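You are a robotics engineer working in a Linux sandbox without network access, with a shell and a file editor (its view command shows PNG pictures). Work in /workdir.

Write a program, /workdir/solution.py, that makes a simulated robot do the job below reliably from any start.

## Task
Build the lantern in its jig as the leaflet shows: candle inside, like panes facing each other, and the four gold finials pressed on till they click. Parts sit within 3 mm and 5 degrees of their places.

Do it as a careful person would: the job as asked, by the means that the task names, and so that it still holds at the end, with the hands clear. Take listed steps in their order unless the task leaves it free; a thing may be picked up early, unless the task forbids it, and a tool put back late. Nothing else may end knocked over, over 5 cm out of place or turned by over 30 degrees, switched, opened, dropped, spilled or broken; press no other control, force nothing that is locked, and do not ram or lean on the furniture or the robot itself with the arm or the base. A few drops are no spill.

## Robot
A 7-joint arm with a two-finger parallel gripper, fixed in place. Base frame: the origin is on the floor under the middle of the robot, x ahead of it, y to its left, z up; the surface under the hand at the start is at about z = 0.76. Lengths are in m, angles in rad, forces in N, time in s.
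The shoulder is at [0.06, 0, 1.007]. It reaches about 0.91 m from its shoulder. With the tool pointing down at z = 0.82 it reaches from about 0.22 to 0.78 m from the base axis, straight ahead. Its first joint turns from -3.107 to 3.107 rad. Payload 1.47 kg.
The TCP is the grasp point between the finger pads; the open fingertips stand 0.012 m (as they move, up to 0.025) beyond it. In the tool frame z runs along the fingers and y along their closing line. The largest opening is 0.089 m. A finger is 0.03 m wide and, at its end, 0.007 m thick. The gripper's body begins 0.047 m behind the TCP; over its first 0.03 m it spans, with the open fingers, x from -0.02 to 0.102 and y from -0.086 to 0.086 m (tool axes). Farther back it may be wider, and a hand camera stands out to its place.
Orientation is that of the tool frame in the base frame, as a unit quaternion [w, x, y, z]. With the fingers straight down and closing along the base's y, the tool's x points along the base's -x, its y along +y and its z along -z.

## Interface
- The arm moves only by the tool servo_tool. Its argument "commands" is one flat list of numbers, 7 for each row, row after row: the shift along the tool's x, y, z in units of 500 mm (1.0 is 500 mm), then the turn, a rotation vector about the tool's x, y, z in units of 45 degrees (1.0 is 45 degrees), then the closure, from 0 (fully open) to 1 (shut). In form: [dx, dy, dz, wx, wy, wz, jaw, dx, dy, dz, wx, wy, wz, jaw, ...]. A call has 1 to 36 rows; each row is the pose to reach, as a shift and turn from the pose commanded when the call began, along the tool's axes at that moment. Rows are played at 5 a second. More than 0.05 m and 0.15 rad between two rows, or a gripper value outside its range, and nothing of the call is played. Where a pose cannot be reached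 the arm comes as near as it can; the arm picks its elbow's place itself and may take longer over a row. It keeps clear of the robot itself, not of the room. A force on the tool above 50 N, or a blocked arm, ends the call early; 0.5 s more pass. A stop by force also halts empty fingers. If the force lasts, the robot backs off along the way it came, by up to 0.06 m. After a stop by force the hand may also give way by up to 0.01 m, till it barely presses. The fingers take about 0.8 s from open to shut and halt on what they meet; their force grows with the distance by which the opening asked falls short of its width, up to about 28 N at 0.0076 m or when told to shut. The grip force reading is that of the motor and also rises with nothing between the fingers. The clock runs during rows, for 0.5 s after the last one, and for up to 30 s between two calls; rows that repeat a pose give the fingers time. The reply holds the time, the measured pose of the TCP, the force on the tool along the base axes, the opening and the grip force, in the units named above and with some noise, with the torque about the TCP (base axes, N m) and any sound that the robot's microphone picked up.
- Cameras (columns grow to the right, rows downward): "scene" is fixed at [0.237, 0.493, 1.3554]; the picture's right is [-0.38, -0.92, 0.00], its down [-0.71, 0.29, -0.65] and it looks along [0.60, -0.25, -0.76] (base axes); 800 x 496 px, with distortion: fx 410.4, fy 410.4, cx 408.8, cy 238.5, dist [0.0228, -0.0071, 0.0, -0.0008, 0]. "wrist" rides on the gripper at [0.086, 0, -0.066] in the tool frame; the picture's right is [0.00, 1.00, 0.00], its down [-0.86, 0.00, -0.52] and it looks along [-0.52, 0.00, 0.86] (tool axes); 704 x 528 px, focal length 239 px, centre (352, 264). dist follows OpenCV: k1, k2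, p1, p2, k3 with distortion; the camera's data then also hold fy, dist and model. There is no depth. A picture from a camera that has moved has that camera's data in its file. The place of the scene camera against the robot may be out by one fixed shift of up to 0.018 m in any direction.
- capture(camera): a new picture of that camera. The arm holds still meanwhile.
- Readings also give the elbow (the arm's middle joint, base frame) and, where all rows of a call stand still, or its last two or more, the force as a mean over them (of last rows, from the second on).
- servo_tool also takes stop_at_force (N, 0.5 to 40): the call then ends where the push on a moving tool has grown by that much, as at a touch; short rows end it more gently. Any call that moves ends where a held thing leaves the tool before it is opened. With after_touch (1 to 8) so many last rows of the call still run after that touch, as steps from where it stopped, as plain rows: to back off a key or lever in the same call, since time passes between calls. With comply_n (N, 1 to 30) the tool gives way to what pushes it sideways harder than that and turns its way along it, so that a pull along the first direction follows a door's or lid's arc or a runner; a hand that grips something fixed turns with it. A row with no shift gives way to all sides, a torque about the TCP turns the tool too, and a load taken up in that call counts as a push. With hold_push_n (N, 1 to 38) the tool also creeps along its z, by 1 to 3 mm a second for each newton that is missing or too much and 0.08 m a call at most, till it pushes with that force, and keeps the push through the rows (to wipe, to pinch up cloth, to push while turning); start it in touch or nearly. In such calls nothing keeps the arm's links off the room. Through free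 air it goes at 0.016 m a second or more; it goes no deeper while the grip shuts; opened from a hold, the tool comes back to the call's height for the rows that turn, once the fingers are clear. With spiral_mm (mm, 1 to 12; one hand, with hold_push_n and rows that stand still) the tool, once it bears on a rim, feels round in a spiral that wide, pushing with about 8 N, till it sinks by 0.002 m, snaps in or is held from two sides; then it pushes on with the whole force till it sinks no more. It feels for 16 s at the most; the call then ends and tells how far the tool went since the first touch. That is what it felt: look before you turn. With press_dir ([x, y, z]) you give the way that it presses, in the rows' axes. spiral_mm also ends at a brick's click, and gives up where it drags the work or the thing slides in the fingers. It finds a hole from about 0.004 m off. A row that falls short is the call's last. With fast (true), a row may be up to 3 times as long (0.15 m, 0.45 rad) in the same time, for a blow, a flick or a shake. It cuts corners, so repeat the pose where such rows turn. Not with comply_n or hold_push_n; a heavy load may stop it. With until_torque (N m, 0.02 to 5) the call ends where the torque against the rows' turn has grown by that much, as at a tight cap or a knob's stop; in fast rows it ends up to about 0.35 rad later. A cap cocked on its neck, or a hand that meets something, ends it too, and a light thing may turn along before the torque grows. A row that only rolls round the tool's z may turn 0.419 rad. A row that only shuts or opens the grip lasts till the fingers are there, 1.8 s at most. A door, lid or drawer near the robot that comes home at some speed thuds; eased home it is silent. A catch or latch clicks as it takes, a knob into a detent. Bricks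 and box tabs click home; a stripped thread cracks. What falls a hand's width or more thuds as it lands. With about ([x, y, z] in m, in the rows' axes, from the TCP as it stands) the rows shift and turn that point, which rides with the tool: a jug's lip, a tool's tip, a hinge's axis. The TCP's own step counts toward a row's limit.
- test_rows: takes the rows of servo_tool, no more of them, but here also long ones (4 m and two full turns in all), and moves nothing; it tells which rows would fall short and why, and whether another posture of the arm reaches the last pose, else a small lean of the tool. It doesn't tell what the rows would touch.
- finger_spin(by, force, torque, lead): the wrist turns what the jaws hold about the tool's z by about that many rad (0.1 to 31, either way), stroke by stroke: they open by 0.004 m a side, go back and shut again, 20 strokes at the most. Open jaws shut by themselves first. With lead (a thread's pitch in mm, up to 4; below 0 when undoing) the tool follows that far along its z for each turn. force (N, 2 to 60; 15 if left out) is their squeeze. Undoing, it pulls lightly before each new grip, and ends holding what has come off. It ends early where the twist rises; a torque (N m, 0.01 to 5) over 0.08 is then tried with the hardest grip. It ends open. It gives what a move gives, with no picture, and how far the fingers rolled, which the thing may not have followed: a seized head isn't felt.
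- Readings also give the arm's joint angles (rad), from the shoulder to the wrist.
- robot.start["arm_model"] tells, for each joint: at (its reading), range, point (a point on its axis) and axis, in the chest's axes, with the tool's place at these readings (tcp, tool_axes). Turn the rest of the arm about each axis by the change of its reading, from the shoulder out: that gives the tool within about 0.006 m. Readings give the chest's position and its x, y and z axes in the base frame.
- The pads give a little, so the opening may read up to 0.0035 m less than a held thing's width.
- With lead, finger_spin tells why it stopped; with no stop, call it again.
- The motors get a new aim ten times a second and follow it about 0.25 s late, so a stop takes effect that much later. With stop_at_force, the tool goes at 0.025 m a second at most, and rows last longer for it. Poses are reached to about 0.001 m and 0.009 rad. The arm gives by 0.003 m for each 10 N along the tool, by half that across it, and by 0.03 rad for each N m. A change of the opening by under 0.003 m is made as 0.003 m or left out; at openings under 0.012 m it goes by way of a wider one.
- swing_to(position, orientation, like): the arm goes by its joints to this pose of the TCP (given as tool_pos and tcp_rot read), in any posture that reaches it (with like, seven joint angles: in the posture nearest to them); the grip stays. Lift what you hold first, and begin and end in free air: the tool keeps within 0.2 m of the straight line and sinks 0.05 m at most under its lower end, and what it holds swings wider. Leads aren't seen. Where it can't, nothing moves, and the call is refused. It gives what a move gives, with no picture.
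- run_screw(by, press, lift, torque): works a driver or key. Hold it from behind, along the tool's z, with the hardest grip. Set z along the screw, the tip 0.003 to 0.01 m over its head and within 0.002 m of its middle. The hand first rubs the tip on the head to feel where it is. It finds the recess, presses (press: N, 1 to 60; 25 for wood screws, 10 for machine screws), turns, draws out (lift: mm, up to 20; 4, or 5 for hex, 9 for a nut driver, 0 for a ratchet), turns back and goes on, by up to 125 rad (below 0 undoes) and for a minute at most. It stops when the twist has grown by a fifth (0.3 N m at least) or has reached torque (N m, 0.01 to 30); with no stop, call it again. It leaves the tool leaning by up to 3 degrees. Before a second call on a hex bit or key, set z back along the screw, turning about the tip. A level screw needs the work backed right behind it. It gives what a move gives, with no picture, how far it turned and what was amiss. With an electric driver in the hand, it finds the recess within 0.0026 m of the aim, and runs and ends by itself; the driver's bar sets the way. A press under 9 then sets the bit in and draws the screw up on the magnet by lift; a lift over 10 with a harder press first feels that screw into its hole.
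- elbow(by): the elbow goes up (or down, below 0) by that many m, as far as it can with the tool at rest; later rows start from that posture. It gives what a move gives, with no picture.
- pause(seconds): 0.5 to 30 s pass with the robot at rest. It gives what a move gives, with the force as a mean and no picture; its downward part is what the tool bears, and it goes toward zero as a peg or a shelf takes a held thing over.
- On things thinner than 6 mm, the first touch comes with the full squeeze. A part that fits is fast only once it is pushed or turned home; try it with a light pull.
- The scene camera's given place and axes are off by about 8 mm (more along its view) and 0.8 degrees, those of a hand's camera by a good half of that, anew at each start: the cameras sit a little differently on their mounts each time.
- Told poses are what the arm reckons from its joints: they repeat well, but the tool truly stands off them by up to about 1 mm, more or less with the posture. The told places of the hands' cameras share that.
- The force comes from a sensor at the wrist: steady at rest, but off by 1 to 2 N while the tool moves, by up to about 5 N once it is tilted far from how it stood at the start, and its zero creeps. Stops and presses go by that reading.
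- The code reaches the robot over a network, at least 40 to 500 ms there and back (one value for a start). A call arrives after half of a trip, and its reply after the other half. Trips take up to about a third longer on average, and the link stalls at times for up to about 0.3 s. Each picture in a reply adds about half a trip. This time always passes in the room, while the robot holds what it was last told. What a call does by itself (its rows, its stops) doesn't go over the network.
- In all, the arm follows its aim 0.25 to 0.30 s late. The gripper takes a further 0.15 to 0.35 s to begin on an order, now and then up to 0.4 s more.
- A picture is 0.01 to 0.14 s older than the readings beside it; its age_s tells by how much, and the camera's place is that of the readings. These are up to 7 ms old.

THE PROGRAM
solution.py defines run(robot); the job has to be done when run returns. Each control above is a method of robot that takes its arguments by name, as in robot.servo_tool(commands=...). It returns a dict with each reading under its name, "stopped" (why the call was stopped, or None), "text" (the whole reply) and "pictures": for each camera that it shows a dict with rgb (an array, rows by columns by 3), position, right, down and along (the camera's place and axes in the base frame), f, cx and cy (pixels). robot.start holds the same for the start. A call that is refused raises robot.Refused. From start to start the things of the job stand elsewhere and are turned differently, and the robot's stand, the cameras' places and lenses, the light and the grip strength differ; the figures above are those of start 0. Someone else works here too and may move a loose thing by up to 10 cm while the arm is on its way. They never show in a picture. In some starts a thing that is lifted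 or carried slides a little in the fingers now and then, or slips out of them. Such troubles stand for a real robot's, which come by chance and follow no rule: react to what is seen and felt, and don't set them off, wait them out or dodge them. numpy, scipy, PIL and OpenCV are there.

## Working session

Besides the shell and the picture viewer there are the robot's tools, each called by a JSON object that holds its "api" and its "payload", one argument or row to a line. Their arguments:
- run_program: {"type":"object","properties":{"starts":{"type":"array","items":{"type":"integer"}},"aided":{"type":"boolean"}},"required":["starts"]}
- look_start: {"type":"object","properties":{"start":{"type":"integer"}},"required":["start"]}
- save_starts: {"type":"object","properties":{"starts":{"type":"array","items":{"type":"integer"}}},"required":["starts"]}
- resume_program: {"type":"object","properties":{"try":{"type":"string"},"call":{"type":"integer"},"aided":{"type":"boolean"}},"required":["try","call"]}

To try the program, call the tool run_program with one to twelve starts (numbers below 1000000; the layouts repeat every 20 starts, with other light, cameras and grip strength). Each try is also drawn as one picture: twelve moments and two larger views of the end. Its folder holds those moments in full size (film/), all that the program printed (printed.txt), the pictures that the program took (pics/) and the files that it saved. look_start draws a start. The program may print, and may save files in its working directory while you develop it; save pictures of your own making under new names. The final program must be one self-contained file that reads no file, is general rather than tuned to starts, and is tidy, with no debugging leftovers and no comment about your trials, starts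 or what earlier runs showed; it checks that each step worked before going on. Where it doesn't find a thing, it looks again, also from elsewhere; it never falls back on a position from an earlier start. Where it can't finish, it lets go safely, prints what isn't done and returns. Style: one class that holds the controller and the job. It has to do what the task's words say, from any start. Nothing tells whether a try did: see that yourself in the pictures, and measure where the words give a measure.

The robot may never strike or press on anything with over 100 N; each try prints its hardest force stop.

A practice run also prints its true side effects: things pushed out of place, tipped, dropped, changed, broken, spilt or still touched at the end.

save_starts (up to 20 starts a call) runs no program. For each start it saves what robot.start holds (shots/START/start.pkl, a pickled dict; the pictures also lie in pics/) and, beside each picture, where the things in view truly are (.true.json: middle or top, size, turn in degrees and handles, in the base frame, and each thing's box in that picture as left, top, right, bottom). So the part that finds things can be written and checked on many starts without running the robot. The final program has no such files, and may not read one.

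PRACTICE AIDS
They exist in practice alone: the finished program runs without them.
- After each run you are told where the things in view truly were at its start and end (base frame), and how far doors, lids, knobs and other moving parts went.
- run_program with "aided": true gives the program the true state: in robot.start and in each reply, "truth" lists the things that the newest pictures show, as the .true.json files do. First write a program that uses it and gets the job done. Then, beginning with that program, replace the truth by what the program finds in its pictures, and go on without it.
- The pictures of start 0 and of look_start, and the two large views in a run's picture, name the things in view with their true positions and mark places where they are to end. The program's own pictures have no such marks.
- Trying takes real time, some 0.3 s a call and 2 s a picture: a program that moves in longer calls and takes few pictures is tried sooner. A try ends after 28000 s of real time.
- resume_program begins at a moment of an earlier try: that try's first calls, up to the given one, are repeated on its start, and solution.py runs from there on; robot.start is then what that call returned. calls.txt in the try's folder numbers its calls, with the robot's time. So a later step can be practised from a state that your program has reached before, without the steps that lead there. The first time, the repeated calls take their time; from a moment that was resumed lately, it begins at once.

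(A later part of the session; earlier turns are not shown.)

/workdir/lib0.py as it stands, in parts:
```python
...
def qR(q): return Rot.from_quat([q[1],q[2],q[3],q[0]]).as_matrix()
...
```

{"api": "run_program", "payload": {
  "starts": [0],
  "aided": true
}}

```text
start 0: the program ran to its end; ended at 177 s after 113 calls; force stops 0; side effects: none; picture: runs/005_start0/film.png
truly, at the start (base frame, m): battery candle middle [0.345, 0.245, 0.832], turned -90.0 degrees; grooved post middle [0.385, 0.435, 0.866], turned -90.0 degrees; grooved post middle [0.385, 0.365, 0.866], turned -90.0 degrees; grooved post middle [0.46, 0.435, 0.866], turned -90.0 degrees; grooved post middle [0.46, 0.365, 0.866], turned -90.0 degrees; pink lantern pane middle [0.5, -0.105, 0.848], turned -90.0 degrees; blue lantern pane middle [0.5, -0.225, 0.848], turned -90.0 degrees; blue lantern pane middle [0.44, -0.105, 0.848], turned -90.0 degrees; pink lantern pane middle [0.44, -0.225, 0.848], turned -90.0 degrees; lantern top frame middle [0.465, 0.245, 0.83], turned -90.0 degrees; gilt finial middle [0.37, -0.07, 0.818], turned -90.0 degrees; gilt finial middle [0.37, -0.132, 0.818], turned -90.0 degrees; gilt finial middle [0.37, -0.194, 0.818], turned -90.0 degrees; gilt finial middle [0.37, -0.256, 0.818], turned -90.0 degrees; lantern foot middle [0.42, 0.07, 0.811], turned -90.0 degrees; lantern work board middle [0.42, 0.07, 0.792], turned -90.0 degrees
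truly, at the end (base frame, m): battery candle middle [0.345, 0.245, 0.832], turned -90.0 degrees; grooved post middle [0.385, 0.435, 0.866], turned -90.0 degrees; grooved post middle [0.385, 0.365, 0.866], turned -90.0 degrees; grooved post middle [0.46, 0.435, 0.866], turned -90.0 degrees; grooved post middle [0.46, 0.365, 0.866], turned -90.0 degrees; pink lantern pane middle [0.5, -0.105, 0.848], turned -90.0 degrees; blue lantern pane middle [0.5, -0.225, 0.848], turned -90.0 degrees; blue lantern pane middle [0.441, -0.105, 0.848], turned -90.0 degrees; pink lantern pane middle [0.44, -0.225, 0.848], turned -90.0 degrees; lantern top frame middle [0.465, 0.245, 0.83], turned -90.0 degrees; gilt finial middle [0.37, -0.07, 0.818], turned -90.0 degrees; gilt finial middle [0.37, -0.132, 0.818], turned -90.0 degrees; gilt finial middle [0.37, -0.194, 0.818], turned -90.0 degrees; gilt finial middle [0.37, -0.256, 0.818], turned -90.0 degrees; leaflet middle [0.88, -0.215, 1.133], turned -90.0 degrees; drying box door middle [0.751, -0.176, 0.887], turned to 0.0 degrees (shut 0.0, open 110.0)
truly, parts that move: drying box door turns from 0 (shut) to 110 (open) degrees: 0 at the start, 0 to 0 on the way, 0 at the end
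opped', 'text', 'taken', 'truth', 'pictures']
cap pane_b [0.5, -0.1057, 0.9195] [0.0, 0.706, 0.708, 0.0] [0.581, -0.003, -0.815, 2.185, -0.003, 0.958, -1.806] ['stopped', 'text', 'taken', 'truth', 'pictures']
cap pane_c [0.4996, -0.1062, 0.888] [0.0, 0.706, 0.708, 0.0] [0.565, 0.063, -0.81, 2.231, 0.059, 0.869, -1.855] ['stopped', 'text', 'taken', 'truth', 'pictures']
t: 157.8
tool_pos: [0.4996, -0.106, 0.888]
tcp_rot: [0.0, 0.706, 0.708, 0.0]
wrist_force: [0.7, -0.1, -0.3]
mean force: [0.65, -0.12, -0.1]
torque: [0.02, -0.02, -0.01]
grip_width: 0.0029
grasp_force: 24.3
joint angles: [0.567, 0.061, -0.81, 2.232, 0.058, 0.867, -1.854]
elbow: [0.1259, -0.0029, 1.2968]
joints allow a turn about the tool's z of: [5.585, -1.222]
chest position: [-0.0002, -0.0001, 1.0071]
chest axes: [[1.0, 0.0, 0.0], [0.0, 1.0, 0.0], [0.0, 0.0, 1.0]]
t: 160.4
tool_pos: [0.4996, -0.1053, 0.9302]
tcp_rot: [0.0, 0.706, 0.708, 0.0]
wrist_force: [0.3, 0.1, -0.4]
torque: [-0.02, 0.04, 0.0]
grip_width: 0.0029
grasp_force: 25.0
joint angles: [0.567, -0.024, -0.798, 2.171, -0.021, 0.988, -1.792]
elbow: [0.105, -0.016, 1.301]
joints allow a turn about the tool's z of: [4.712, -1.222]
chest position: [-0.0002, -0.0001, 1.0071]
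chest axes: [[1.0, 0.0, 0.0], [0.0, 1.0, 0.0], [0.0, 0.0, 1.0]]
cap pane_d [0.4996, -0.1053, 0.9302] [0.0, 0.706, 0.708, 0.0] [0.567, -0.024, -0.798, 2.171, -0.021, 0.988, -1.792] ['stopped', 'text', 'taken', 'truth', 'pictures']
t: 164.8
tool_pos: [0.5004, -0.1056, 0.8882]
tcp_rot: [0.0, 0.706, 0.708, 0.0]
wrist_force: [0.1, -0.1, 0.3]
torque: [0.03, 0.05, 0.0]
grip_width: 0.0029
grasp_force: 25.0
joint angles: [0.55, 0.065, -0.792, 2.229, 0.059, 0.869, -1.854]
elbow: [0.1271, -0.0031, 1.2969]
joints allow a turn about the tool's z of: [5.585, -1.222]
chest position: [-0.0002, -0.0001, 1.0071]
chest axes: [[1.0, 0.0, 0.0], [0.0, 1.0, 0.0], [0.0, 0.0, 1.0]]
stopped in row 15: the force on the tool changed by as much as was asked; the commanded pose now lies on the row's line, as far along as the tool got
[ 0.7683832 -0.215      1.1674969] [[-0.7790802   0.          0.62700454]
 [ 0.         -1.          0.        ]
 [ 0.62700454  0.          0.7790802 ]]
[ 0.7058617  -0.215       1.14176616] [[ 0.21607616  0.          0.97642806]
 [ 0.         -1.          0.        ]
 [ 0.97642806  0.         -0.21607616]]
cap leaf [0.7056, -0.2148, 1.142] [0.001, 0.78, 0.0, 0.625] [-0.288, 0.138, -0.061, 1.82, 1.99, 0.374, -2.087] ['stopped', 'text', 'taken', 'truth', 'pictures']
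```

```bash
cd /workdir; cat > mont.py <<'E'
import pickle,cv2,sys,numpy as np
def load(run): return {n:(list(o['pictures'].values())[0],l) for n,o,l in pickle.load(open(f'runs/{run}/caps.pkl','rb'))}
def mont(ims,cols,out):
    h=max(i.shape[0] for i in ims); w=max(i.shape[1] for i in ims)
    ims=[np.pad(i,((0,h-i.shape[0]),(0,w-i.shape[1]),(0,0))) for i in ims]
    ims+=[ims[0]*0]*(-len(ims)%cols)
    cv2.imwrite(out,np.vstack([np.hstack(ims[r:r+cols]) for r in range(0,len(ims),cols)])[:,:,::-1])
def crop(im,box,k): 
    x0,y0,x1,y1=box; return cv2.resize(im[y0:y1,x0:x1],None,fx=k,fy=k,interpolation=cv2.INTER_CUBIC)
E
grep -E "^cap|stopped in|grip_width|grasp_force|tool_pos" runs/005_start0/printed.txt | cut -c1-130 | head -60; python3 -c "
from mont import *
D=load('005_start0')
mont([crop(D[n][0]['rgb'],(272,160,432,480),3) for n in ['post_b','post_d','post_e','post_f']],4,'v/m.png')
mont([crop(D['leaf'][0]['rgb'],(100,0,604,400),3)],1,'v/m2.png')
"
```

```text
tool_pos: [0.4199, 0.0698, 1.0997]
grip_width: 0.0887
grasp_force: 0.0
cap survey [0.4199, 0.0698, 1.0997] [-0.001, 1.0, -0.002, 0.001] [0.141, -0.374, 0.038, 2.03, 0.016, 1.482, 0.18] ['stopped', 'tex
cap cal0 [0.4204, 0.0697, 0.8802] [-0.001, 1.0, -0.001, 0.0] [0.138, -0.218, 0.052, 2.541, 0.017, 0.819, 0.178] ['stopped', 'text'
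cap cal1 [0.4203, 0.07, 0.8797] [-0.001, 0.708, 0.706, -0.001] [0.365, -0.218, -0.171, 2.538, -0.051, 0.822, -1.337] ['stopped', '
cap cal2 [0.4204, 0.0697, 0.9508] [0.002, 0.27, 0.963, -0.001] [0.536, -0.347, -0.319, 2.421, -0.127, 1.052, -2.299] ['stopped', '
cap cal3 [0.4201, 0.0704, 0.95] [0.001, -0.707, 0.707, 0.0] [-0.101, -0.342, 0.274, 2.424, 0.105, 1.047, 1.676] ['stopped', 'text'
cap cal4 [0.4198, 0.0697, 0.8694] [-0.001, 0.708, -0.707, -0.001] [-0.113, -0.206, 0.305, 2.555, 0.089, 0.785, 1.691] ['stopped', 
cap cal5 [0.4203, 0.0707, 0.9503] [0.001, -0.268, 0.963, 0.001] [-0.244, -0.358, 0.405, 2.419, 0.161, 1.058, 2.656] ['stopped', 't
cap cal6 [0.4192, 0.07, 0.9805] [0.002, 1.0, 0.0, 0.001] [0.145, -0.358, 0.044, 2.36, 0.012, 1.14, 0.182] ['stopped', 'text', 'tak
cap post_a [0.46, 0.3651, 0.9501] [-0.001, 1.0, 0.0, 0.0] [0.408, 0.267, 0.37, 1.775, -0.105, 1.119, 0.812] ['stopped', 'text', 't
cap post_b [0.4605, 0.3651, 0.9207] [-0.001, 1.0, 0.0, 0.0] [0.412, 0.295, 0.363, 1.824, -0.119, 1.042, 0.822] ['stopped', 'text',
cap post_c [0.4601, 0.365, 0.9004] [-0.001, 1.0, 0.0, 0.0] [0.415, 0.319, 0.358, 1.852, -0.131, 0.993, 0.829] ['stopped', 'text', 
tool_pos: [0.4597, 0.3648, 0.9001]
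grip_width: 0.0159
grasp_force: 28.4
cap post_d [0.4597, 0.3648, 0.9001] [-0.001, 1.0, 0.0, 0.0] [0.415, 0.318, 0.358, 1.855, -0.131, 0.991, 0.829] ['stopped', 'text',
tool_pos: [0.4599, 0.3652, 0.9303]
grip_width: 0.0159
grasp_force: 28.0
cap post_e [0.4599, 0.3652, 0.9303] [-0.001, 1.0, 0.0, 0.0] [0.412, 0.284, 0.363, 1.81, -0.112, 1.066, 0.817] ['stopped', 'text', 
cap post_f [0.4673, 0.1171, 0.9502] [-0.001, 1.0, 0.0, 0.001] [0.147, -0.134, 0.127, 2.239, 0.021, 1.035, 0.262] ['stopped', 'text
cap post_fs [0.4673, 0.1171, 0.9502] [-0.001, 1.0, 0.0, 0.001] [0.147, -0.134, 0.127, 2.239, 0.021, 1.035, 0.262] ['stopped', 'tex
tool_pos: [0.4602, 0.3651, 0.8998]
grip_width: 0.0159
grasp_force: 28.0
cap frame_a [0.4646, 0.2453, 0.8905] [0.0, -0.706, 0.708, -0.001] [0.335, 0.106, 0.215, 2.149, -0.03, 0.892, 2.142] ['stopped', 't
cap frame_b [0.4649, 0.2451, 0.8901] [0.001, 1.0, 0.0, 0.0] [0.333, 0.106, 0.215, 2.149, -0.031, 0.89, 0.567] ['stopped', 'text', 
cap candle_a [0.3441, 0.2447, 0.9498] [0.0, 1.0, 0.0, 0.002] [0.41, -0.312, 0.281, 2.398, 0.098, 1.044, 0.63] ['stopped', 'text', 
cap candle_b [0.3453, 0.2448, 0.8898] [0.0, 1.0, 0.0, 0.0] [0.403, -0.216, 0.3, 2.498, 0.084, 0.853, 0.644] ['stopped', 'text', 't
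cap fin_a [0.3695, -0.0703, 0.8603] [-0.001, 0.705, 0.709, -0.002] [0.485, -0.456, -0.73, 2.709, -0.414, 0.831, -1.478] ['stopped'
cap fin_b [0.371, -0.0706, 0.8232] [0.003, 0.706, 0.708, 0.003] [0.518, -0.333, -0.798, 2.756, -0.391, 0.654, -1.511] ['stopped', 
tool_pos: [0.371, -0.0706, 0.8254]
grip_width: 0.018
grasp_force: 27.8
tool_pos: [0.3701, -0.07, 0.8601]
grip_width: 0.018
grasp_force: 28.0
cap fin_c [0.3701, -0.07, 0.8601] [0.0, 0.706, 0.708, 0.0] [0.478, -0.454, -0.724, 2.712, -0.408, 0.822, -1.482] ['stopped', 'text
tool_pos: [0.3701, -0.0699, 0.8254]
grip_width: 0.018
grasp_force: 27.6
stopped in row 7: the force on the tool changed by as much as was asked; the commanded pose now lies on the row's line, as far alo
cap pane_a [0.4996, -0.1059, 0.9497] [-0.001, 0.706, 0.708, -0.001] [0.588, -0.054, -0.813, 2.135, -0.047, 1.047, -1.773] ['stoppe
cap pane_b [0.5, -0.1057, 0.9195] [0.0, 0.706, 0.708, 0.0] [0.581, -0.003, -0.815, 2.185, -0.003, 0.958, -1.806] ['stopped', 'text
cap pane_c [0.4996, -0.1062, 0.888] [0.0, 0.706, 0.708, 0.0] [0.565, 0.063, -0.81, 2.231, 0.059, 0.869, -1.855] ['stopped', 'text'
tool_pos: [0.4996, -0.106, 0.888]
grip_width: 0.0029
grasp_force: 24.3
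tool_pos: [0.4996, -0.1053, 0.9302]
grip_width: 0.0029
grasp_force: 25.0
cap pane_d [0.4996, -0.1053, 0.9302] [0.0, 0.706, 0.708, 0.0] [0.567, -0.024, -0.798, 2.171, -0.021, 0.988, -1.792] ['stopped', 't
tool_pos: [0.5004, -0.1056, 0.8882]
grip_width: 0.0029
grasp_force: 25.0
stopped in row 15: the force on the tool changed by as much as was asked; the commanded pose now lies on the row's line, as far al
cap leaf [0.7056, -0.2148, 1.142] [0.001, 0.78, 0.0, 0.625] [-0.288, 0.138, -0.061, 1.82, 1.99, 0.374, -2.087] ['stopped', 'text',
```

View /workdir/v/m.png

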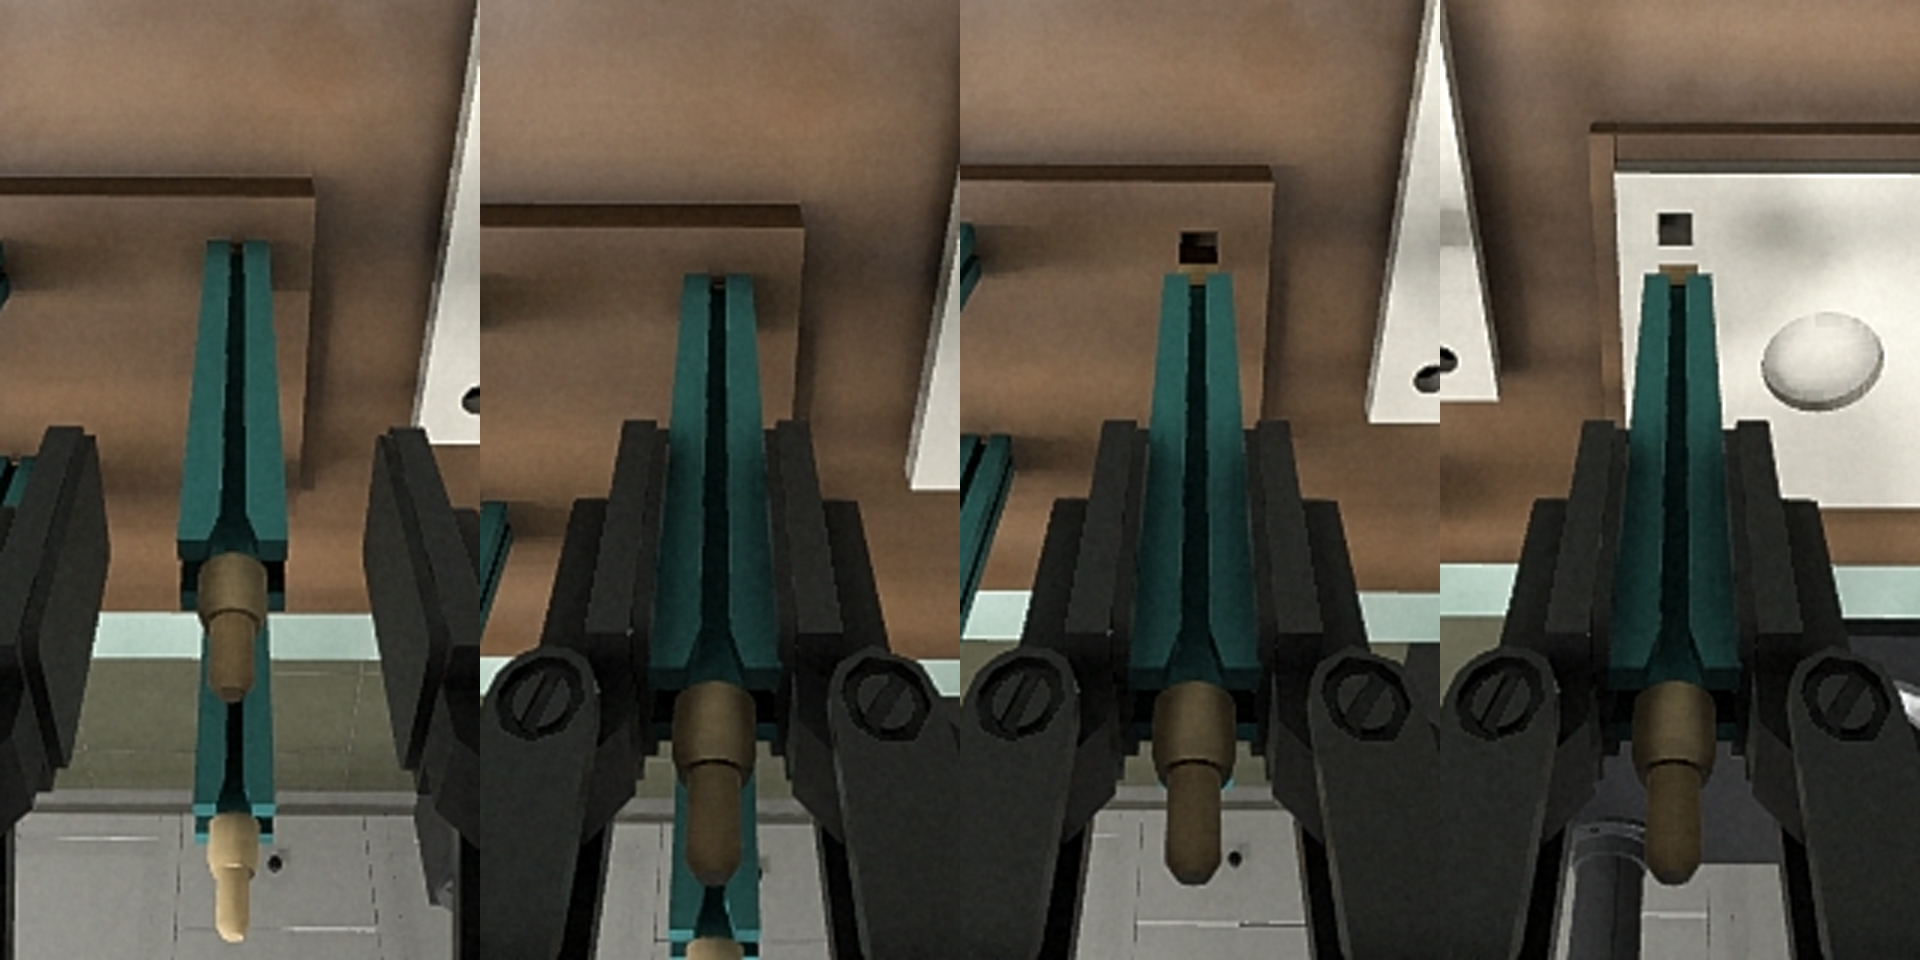

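View /workdir/v/m2.png

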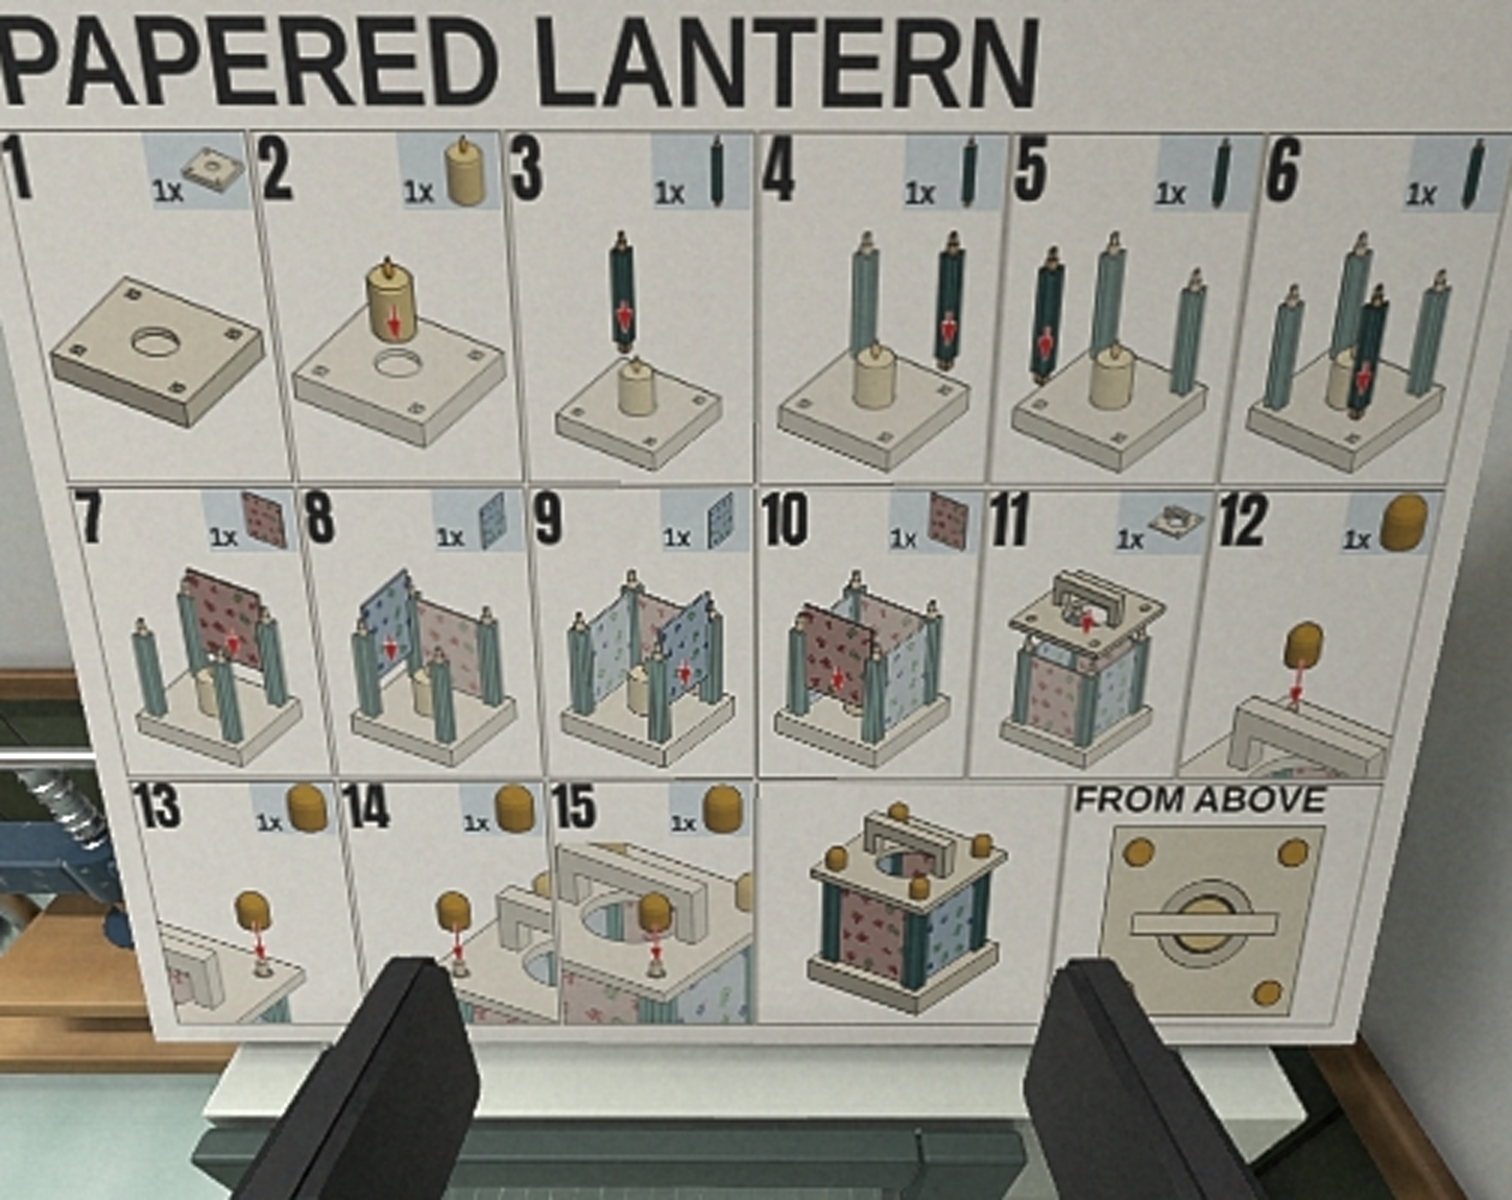

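```bash
cd /workdir; python3 -c "
from mont import *
D=load('005_start0')
mont([D[n][0]['rgb'] for n in ['survey','frame_a','candle_b','fin_a','fin_c','pane_d']],3,'v/m.png')
"
```

```text
(no output)
```

View /workdir/v/m.png

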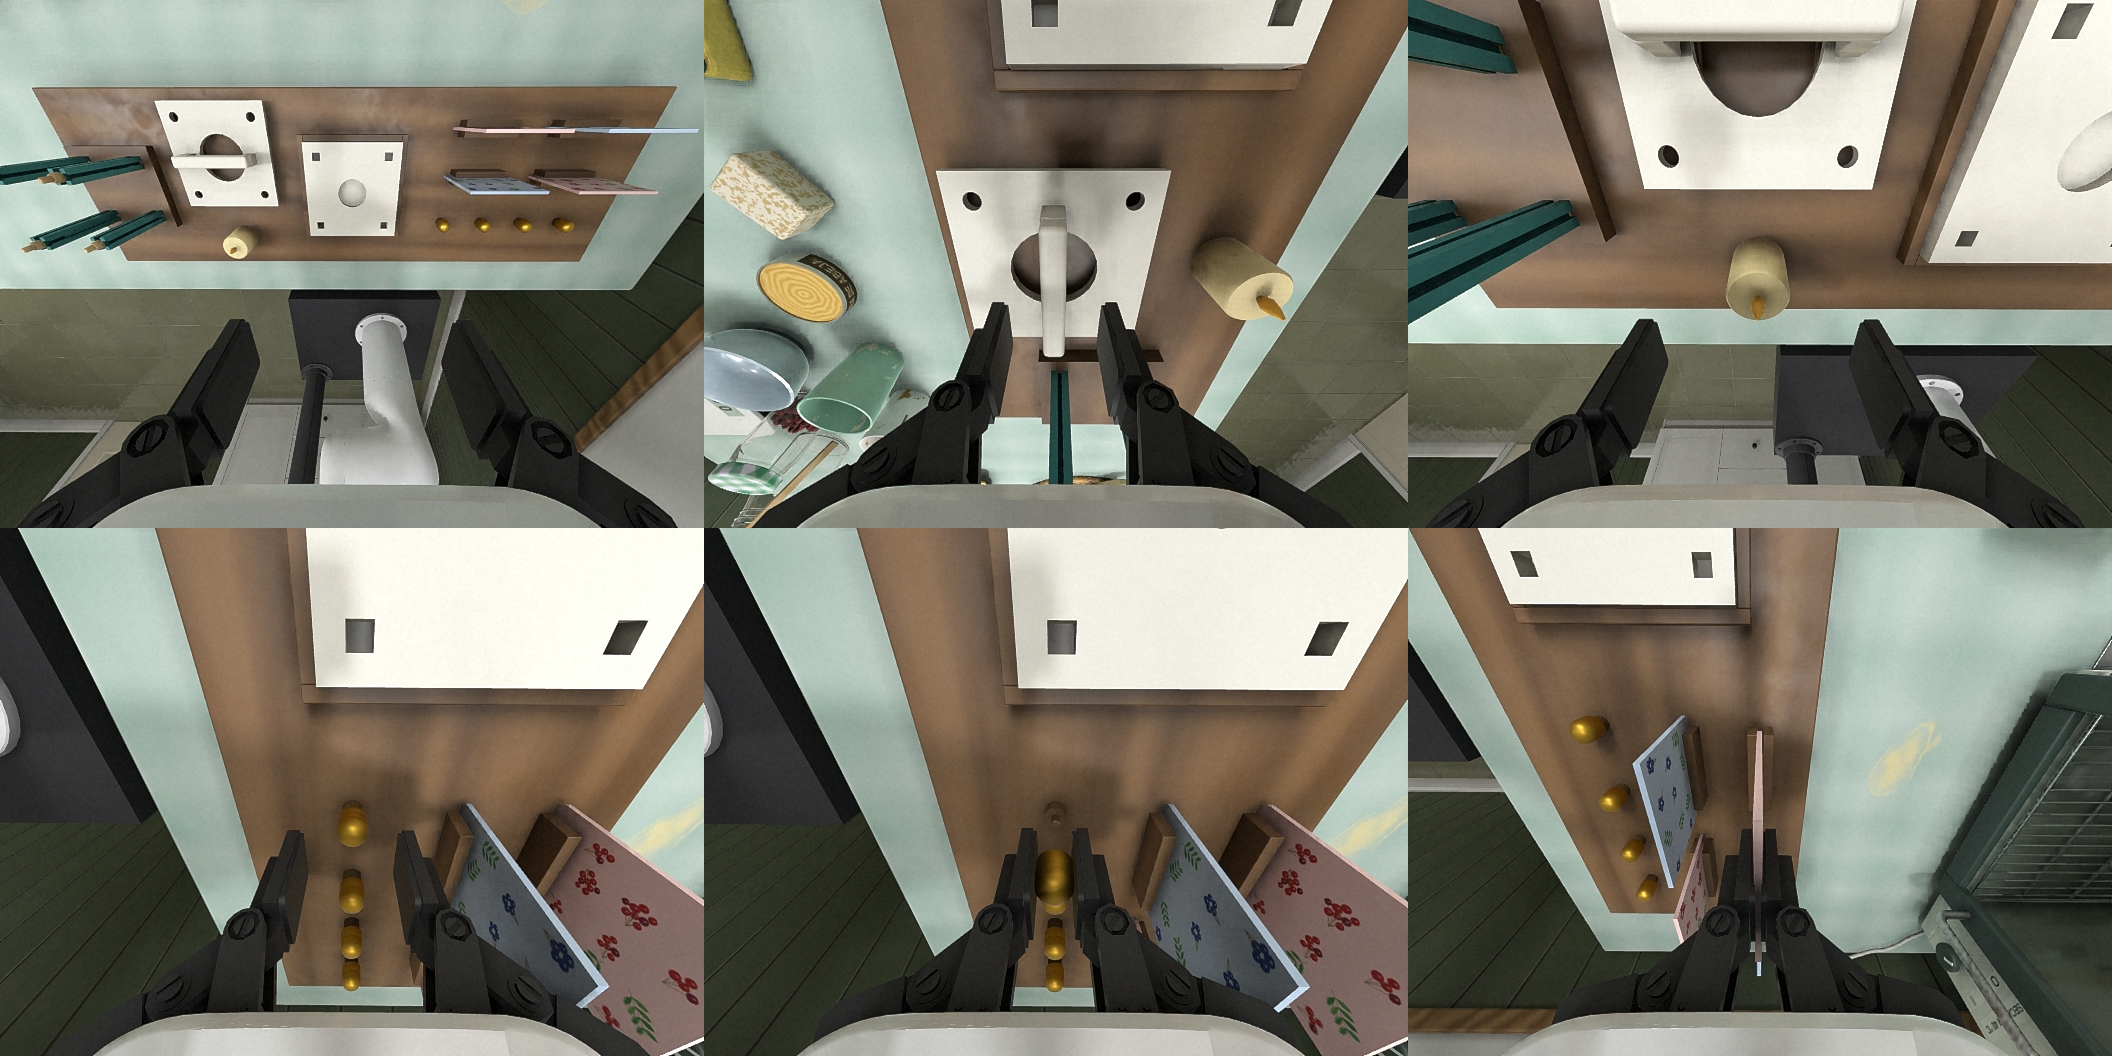

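```bash
cd /workdir; cat > dev1.py <<'E'
import numpy as np, cv2, pickle
from scipy.spatial.transform import Rotation as Rot
from scipy.optimize import least_squares
from scipy.ndimage import map_coordinates, gaussian_filter1d
from mont import *
from lib0 import qR
def rv(v): return Rot.from_rotvec(v).as_matrix()
def rz(a): return rv([0,0,a])
class View:
    def __init__(s,d):
        s.rgb=d['rgb']; s.f=d['f']; s.c=np.array([d['cx'],d['cy']])
        M=np.column_stack([d['right'],d['down'],d['along']]); u,_,vt=np.linalg.svd(M); s.R0=u@vt; s.t0=np.array(d['position'])
        s.gray=cv2.GaussianBlur(d['rgb'].astype(np.float32).mean(2),(0,0),.6)
    def proj(s,P,cal,fs=1):
        R=s.R0@rv(cal[3:6]); t=s.t0+s.R0@cal[:3]
        Q=(P-t)@R; return Q[:,:2]/Q[:,2:]*s.f*fs+s.c-.5
    def ray(s,uv,cal):
        R=s.R0@rv(cal[3:6]); t=s.t0+s.R0@cal[:3]
        return t,R@np.r_[(np.array(uv)+.5-s.c)/s.f,1]
def square(c,h,n,m=.15):
    P=[];N=[]
    for k in range(4):
        R=rz(k*np.pi/2)
        for u in np.linspace(-1+m,1-m,n): P.append(c+R@[h,u*h,0]); N.append(R@[1,0,0])
    return np.array(P),np.array(N)
def search(img,uv,n,rng):
    ss=np.arange(-rng-1,rng+1.01,.25); t=n[:,::-1]*[1,-1]
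    prof=0
    for o in (-1,0,1):
        q=uv[:,None]+ss[None,:,None]*n[:,None]+o*t[:,None]
        prof=prof+map_coordinates(img,[q[...,1],q[...,0]],order=1,mode='nearest')/3
    g=-gaussian_filter1d(prof,2.5,axis=1,order=1)*4
    k=np.argmax(g[:,4:-4],1)+4; i=np.arange(len(k))
    a,b,c=g[i,k-1],g[i,k],g[i,k+1]
    d=np.clip(.5*(a-c)/np.minimum(a-2*b+c,-1e-6),-1,1)
    return ss[k]+d*.25,b
def foot(g):
    P,N=square(np.zeros(3),g[2],14,.05); Ps=[P];Ns=[N]
    for sx in(-1,1):
        for sy in (-1,1):
            P,N=square(np.array([sx*g[0],sy*g[0],0]),g[1],3,.5); Ps.append(P); Ns.append(-N)
    return np.vstack(Ps),np.vstack(Ns)
def calib(views,x0,verbose=True):
    x=np.r_[np.zeros(6),x0,0,.047,.005,.065,1.,0]
    def model(x):
        P,N=foot(x[10:13]); R=rz(x[9]); return P@R.T+x[6:9],N@R.T
    for rng in (10,6,3,2,2):
        P,N=model(x); obs=[]
        for v in views:
            uv=v.proj(P,x[:6],x[13]); T=np.cross(N,[0,0,1]); tt=v.proj(P+1e-4*T,x[:6],x[13])-uv; n=tt[:,::-1]*[1,-1]; n/=np.linalg.norm(n,axis=1)[:,None]
            n*=np.sign(((v.proj(P+1e-4*N,x[:6],x[13])-uv)*n).sum(1))[:,None]
            d,b=search(v.gray,uv,n,rng)
            ok=(b>8)&(uv[:,0]>8)&(uv[:,0]<696)&(uv[:,1]>8)&((uv[:,1]<310)|((abs(uv[:,0]-352)<80)&(uv[:,1]<470)))
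            obs.append((ok,uv+d[:,None]*n,n))
        def res(x):
            P,N=model(x)
            r=[(((v.proj(P,x[:6],x[13])-q)*n).sum(1)+x[14])[ok] for v,(ok,q,n) in zip(views,obs)]
            return np.concatenate(r+[x[:3]/.02,[(x[8]-x0[2])/1e-4,(x[12]-.065)/1e-5]])
        o=least_squares(res,x,loss='cauchy',f_scale=max(.3,rng/5),x_scale=1e-3); x=o.x
    if verbose:
        print('cal',np.round(x[:6]*1e3,2),'foot',np.round(x[6:10]*1e3,2),'geom',np.round(x[10:13]*1e3,2),'f',x[13],'bias',x[14],'mad',np.median(abs(o.fun)))
        i=0
        for ok,q,n in obs:
            r=o.fun[i:i+ok.sum()]; i+=ok.sum(); print('  ',ok.sum(),np.round(np.median(abs(r)),2))
    return x
if __name__=='__main__':
    for s in range(0,20,2):
        st=pickle.load(open(f'shots/{s}/start.pkl','rb')); v=View(st['pictures']['wrist']); R=qR(st['tcp_rot'])
        print(np.round(R.T@(v.t0-st['tool_pos'])*1e3,2),np.round((R.T@v.R0)[:,2],4))
    D=load('005_start0')
    x=calib([View(D[f'cal{i}'][0]) for i in range(7)],[.42,.07,.822]); np.save('cal005.npy',x)
E
python3 dev1.py
```

```text
[ 86.5  -0.1 -65.4] [-5.179e-01 -3.000e-04  8.555e-01]
[ 85.9  -0.1 -65.9] [-5.17e-01  5.00e-04  8.56e-01]
[ 86.24  -0.4  -66.15] [-5.160e-01 -8.000e-04  8.566e-01]
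[ 86.27   0.8  -66.07] [-0.5168 -0.002   0.8561]
[ 86.2   0.4 -65.7] [-5.161e-01  8.000e-04  8.565e-01]
[ 86.6    0.27 -65.7 ] [-0.5185  0.0012  0.8551]
[ 86.8   0.1 -65.7] [-0.517 -0.     0.856]
[ 86.8   -0.27 -65.7 ] [-5.164e-01  8.000e-04  8.564e-01]
[ 86.63  -0.44 -65.83] [-0.5189 -0.0015  0.8548]
[ 86.5   0.1 -65.6] [-5.177e-01 -1.000e-04  8.555e-01]
cal [ -0.22  -1.84  -0.41   5.71   4.3  -12.54] foot [420.38  69.69 822.    10.26] geom [48.04  5.34 65.  ] f 0.9973351784330265 bias 0.26395653257334023 mad 0.12631209298798593
   93 0.1
   93 0.18
   104 0.11
   104 0.08
   90 0.15
   104 0.22
   104 0.11
```

```bash
cd /workdir; python3 -c "
from dev1 import *
for run in ('005_start0','004_start1'):
  D=load(run)
  for n,(d,l) in list(D.items())[:14]:
    if 'dist' in d: continue
    v=View(d); R=qR(l['tcp_rot'])
    print(n,np.round(R.T@(v.t0-l['tool_pos'])*1e3,2),np.round((R.T@v.R0)[:,2],4),np.round((R.T@v.R0)[:,0],4),d['age_s'])
D=load('005_start0')
x=calib([View(D[n][0]) for n in [f'cal{i}' for i in range(7)]+['survey','post_f','fin_a','candle_a']],[.42,.07,.822]); np.save('cal005.npy',x)
"
```

```text
survey [ 86.53   0.22 -65.53] [-5.179e-01  3.000e-04  8.554e-01] [1.e-03 1.e+00 3.e-04] 0.049
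cal0 [ 86.1   0.5 -65.9] [-5.164e-01 -3.000e-04  8.563e-01] [-8.e-04  1.e+00 -1.e-04] 0.026
cal1 [ 86.5   -0.33 -66.3 ] [-0.5176  0.0019  0.8556] [ 1.0e-04  1.0e+00 -2.1e-03] 0.03
cal2 [ 86.44  -0.27 -64.78] [-5.166e-01  3.000e-04  8.562e-01] [ 4.e-04  1.e+00 -1.e-04] 0.026
cal3 [ 87.11   0.41 -65.62] [-0.5165 -0.0023  0.8563] [-0.0019  1.      0.0015] 0.046
cal4 [ 86.71   0.12 -66.25] [-0.5166 -0.002   0.8562] [-4.0e-04  1.0e+00  2.1e-03] 0.025
cal5 [ 86.58  -0.25 -65.91] [-0.5165 -0.0012  0.8563] [-1.4e-03  1.0e+00  6.0e-04] 0.035
cal6 [ 86.83   0.36 -65.53] [-5.176e-01 -5.000e-04  8.556e-01] [-4.e-04  1.e+00  4.e-04] 0.031
post_a [ 86.5    0.37 -65.7 ] [-0.5175  0.      0.8557] [-6.e-04  1.e+00 -4.e-04] 0.039
post_b [ 85.9    0.67 -64.8 ] [-5.176e-01  2.000e-04  8.556e-01] [-1.2e-03  1.0e+00 -9.0e-04] 0.04
post_c [ 86.2    0.37 -65.1 ] [-5.176e-01  1.000e-04  8.556e-01] [-9.e-04  1.e+00 -6.e-04] 0.038
post_d [ 86.6    0.17 -65.7 ] [-0.5173  0.      0.8558] [-9.e-04  1.e+00 -6.e-04] 0.05
post_e [ 86.7    0.47 -65.5 ] [-5.173e-01 -1.000e-04  8.558e-01] [-1.1e-03  1.0e+00 -6.0e-04] 0.03
post_f [ 86.13   0.47 -65.03] [-5.187e-01  2.000e-04  8.550e-01] [-9.e-04  1.e+00 -8.e-04] 0.029
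leaf1 [ 85.95   0.11 -66.15] [-0.5167 -0.002   0.8561] [-4.0e-04  1.0e+00  2.1e-03] 0.091
leaf2 [ 85.64   0.09 -66.13] [-0.5161 -0.0013  0.8565] [-0.      1.      0.0015] 0.069
foot0 [ 86.53  -0.32 -65.83] [-0.5161  0.0016  0.8565] [3.8e-03 1.0e+00 4.0e-04] 0.087
foot1 [ 86.5    0.22 -66.  ] [-0.5156  0.0019  0.8568] [ 2.6e-03  1.0e+00 -6.0e-04] 0.062
foot2 [ 86.7   -0.28 -66.3 ] [-0.5155  0.0018  0.8569] [ 2.7e-03  1.0e+00 -5.0e-04] 0.094
frame [ 86.6   -0.35 -66.  ] [-5.148e-01  7.000e-04  8.573e-01] [0.0032 1.     0.0011] 0.078
posts0 [ 86.43   0.29 -66.03] [-5.164e-01  2.000e-04  8.563e-01] [0.0028 1.     0.0015] 0.065
posts1 [ 86.53   0.25 -65.73] [-5.162e-01  7.000e-04  8.565e-01] [2.8e-03 1.0e+00 9.0e-04] 0.083
pane0 [ 86.2    1.34 -66.3 ] [-5.149e-01 -5.000e-04  8.572e-01] [-1.8e-03  1.0e+00 -5.0e-04] 0.08
pane1 [ 86.37  -0.4  -65.77] [-5.141e-01  6.000e-04  8.577e-01] [1.4e-03 1.0e+00 1.0e-04] 0.085
fin0 [ 86.32  -0.12 -65.77] [-0.5167  0.0036  0.8562] [ 0.0023  1.     -0.0029] 0.074
cal [ 0.49 -1.8  -0.8   5.82 -0.01 -3.43] foot [4.2039e+02 6.9680e+01 8.2200e+02 2.2000e-01] geom [48.08  5.36 65.  ] f 0.9984695317400712 bias 0.31039532987381097 mad 0.13286435481218126
   93 0.13
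   93 0.21
   104 0.15
   104 0.09
   90 0.13
   104 0.19
   104 0.09
   104 0.12
   71 0.13
   46 0.08
   82 0.17
```

```bash
cd /workdir; python3 -c "
from dev1 import *
D=load('005_start0'); cal=np.load('cal005.npy')[:6]
CAM=np.array([.08645,0,-.0657]); a=np.arcsin(.5168); CR=np.array([[0,-np.cos(a),-np.sin(a)],[1,0,0],[0,-np.sin(a),np.cos(a)]])
for n,(d,l) in D.items():
    if 'dist' in d: continue
    v=View(d); R=v.R0@CR.T; p=v.t0-R@CAM
    print(n,np.round(p*1e3,2),np.round(R[:2,2]*1e3,1),np.round(np.degrees(np.arctan2(R[1,0],R[0,0])),2))
def hit(n,u,v_,ax,val):
    t,r=View(D[n][0]).ray((u,v_),cal); return np.round((t+r*(val-t[ax])/r[ax])*1e3,1)
c=lambda k,x,y:((x-480*k+.5)/3-.5+272,(y+.5)/3-.5+160)
print('body bottom',hit('post_d',*c(1,685,274),0,.4684),hit('post_d',*c(1,752,274),0,.4684))
print('body top',hit('post_d',*c(1,650,668),0,.4684),hit('post_d',*c(1,780,668),0,.4684))
print('flare',hit('post_d',*c(1,685,668),0,.4684),hit('post_d',*c(1,745,668),0,.4684),hit('post_d',*c(1,702,630),0,.4684),hit('post_d',*c(1,729,630),0,.4684))
print('tenon',hit('post_e',*c(2,1179,264),0,.4654),hit('post_e',*c(2,1217,264),0,.4654))
print('pin base',hit('post_d',*c(1,674,740),0,.4604),hit('post_d',*c(1,755,740),0,.4604),hit('post_d',*c(1,715,760),0,.4637),hit('post_d',*c(1,687,850),0,.4604),hit('post_d',*c(1,741,850),0,.4604),hit('post_d',*c(1,715,884),0,.4590))
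mont([crop(D['fin_a'][0]['rgb'],(302,250,402,420),5),crop(D['fin_c'][0]['rgb'],(302,250,402,420),5),crop(D['pane_d'][0]['rgb'],(302,180,402,460),3),crop(D['candle_b'][0]['rgb'],(302,200,402,350),5)],4,'v/m.png')
"
```

```text
survey [ 419.9    69.51 1099.64] [0.7 2.3] -0.17
cal0 [420.08  69.27 880.36] [0.4 1.9] -0.16
cal1 [420.12  69.99 880.38] [-0.7 -0.9] 89.85
cal2 [420.27  69.5  949.86] [ 3.1 -2.8] 148.7
cal3 [419.96  69.72 949.89] [2.9 1.1] -90.11
cal4 [419.85  69.42 869.92] [2.1 2.6] -89.94
cal5 [420.37  70.27 950.48] [1.4 1.8] -148.97
cal6 [419.52  69.7  980.41] [ 1.1 -3.6] -0.02
post_a [459.99 364.76 950.17] [-0.9  1.6] -0.03
post_b [459.89 364.47 919.88] [-0.9  1.1] -0.07
post_c [459.79 364.67 899.88] [-0.9  1.4] -0.05
post_d [459.81 364.67 900.15] [-0.6  1.4] -0.05
post_e [460.11 364.79 930.15] [-0.6  1.4] -0.06
post_f [466.84 116.66 949.72] [-0.2  1.2] -0.05
frame_a [464.62 244.79 890.12] [-0.1 -0.9] -90.21
frame_b [464.48 244.36 889.96] [ 0.4 -1.6] -0.04
candle_a [344.24 244.67 949.88] [1.4 0.8] -0.08
candle_b [345.07 244.26 890.08] [0.3 0.5] -0.08
fin_a [369.52 -70.85 860.26] [-2.3 -3. ] 90.18
fin_b [371.07 -70.85 823.51] [ 7.5 -0.1] 90.18
fin_c [369.94 -70.41 860.18] [-0.2 -0.9] 90.11
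pane_a [ 499.85 -106.03  949.9 ] [-0.7 -1.2] 90.13
pane_b [ 500.16 -105.9   919.67] [-0.5 -0.8] 90.13
pane_c [ 499.68 -106.42  888.3 ] [-0.4 -1.1] 90.13
pane_d [ 499.64 -105.69  930.15] [ 0.1 -0.6] 90.15
leaf [ 705.4  -215.22 1141.32] [976.   -2.7] 0.12
body bottom [468.4 372.5 814.3] [468.4 356.6 814.2]
body top [468.4 372.2 914.2] [468.4 356.8 914.1]
flare [468.4 368.1 914.2] [468.4 361.  914.1] [468.4 366.2 909.1] [468.4 362.8 909.1]
tenon [465.4 369.7 832.6] [465.4 360.  832.6]
pin base [460.4 369.4 918.2] [460.4 359.7 918.1] [463.7 364.5 922.1] [460.4 367.4 929.5] [460.4 361.7 929.5] [459.  364.4 932. ]
```

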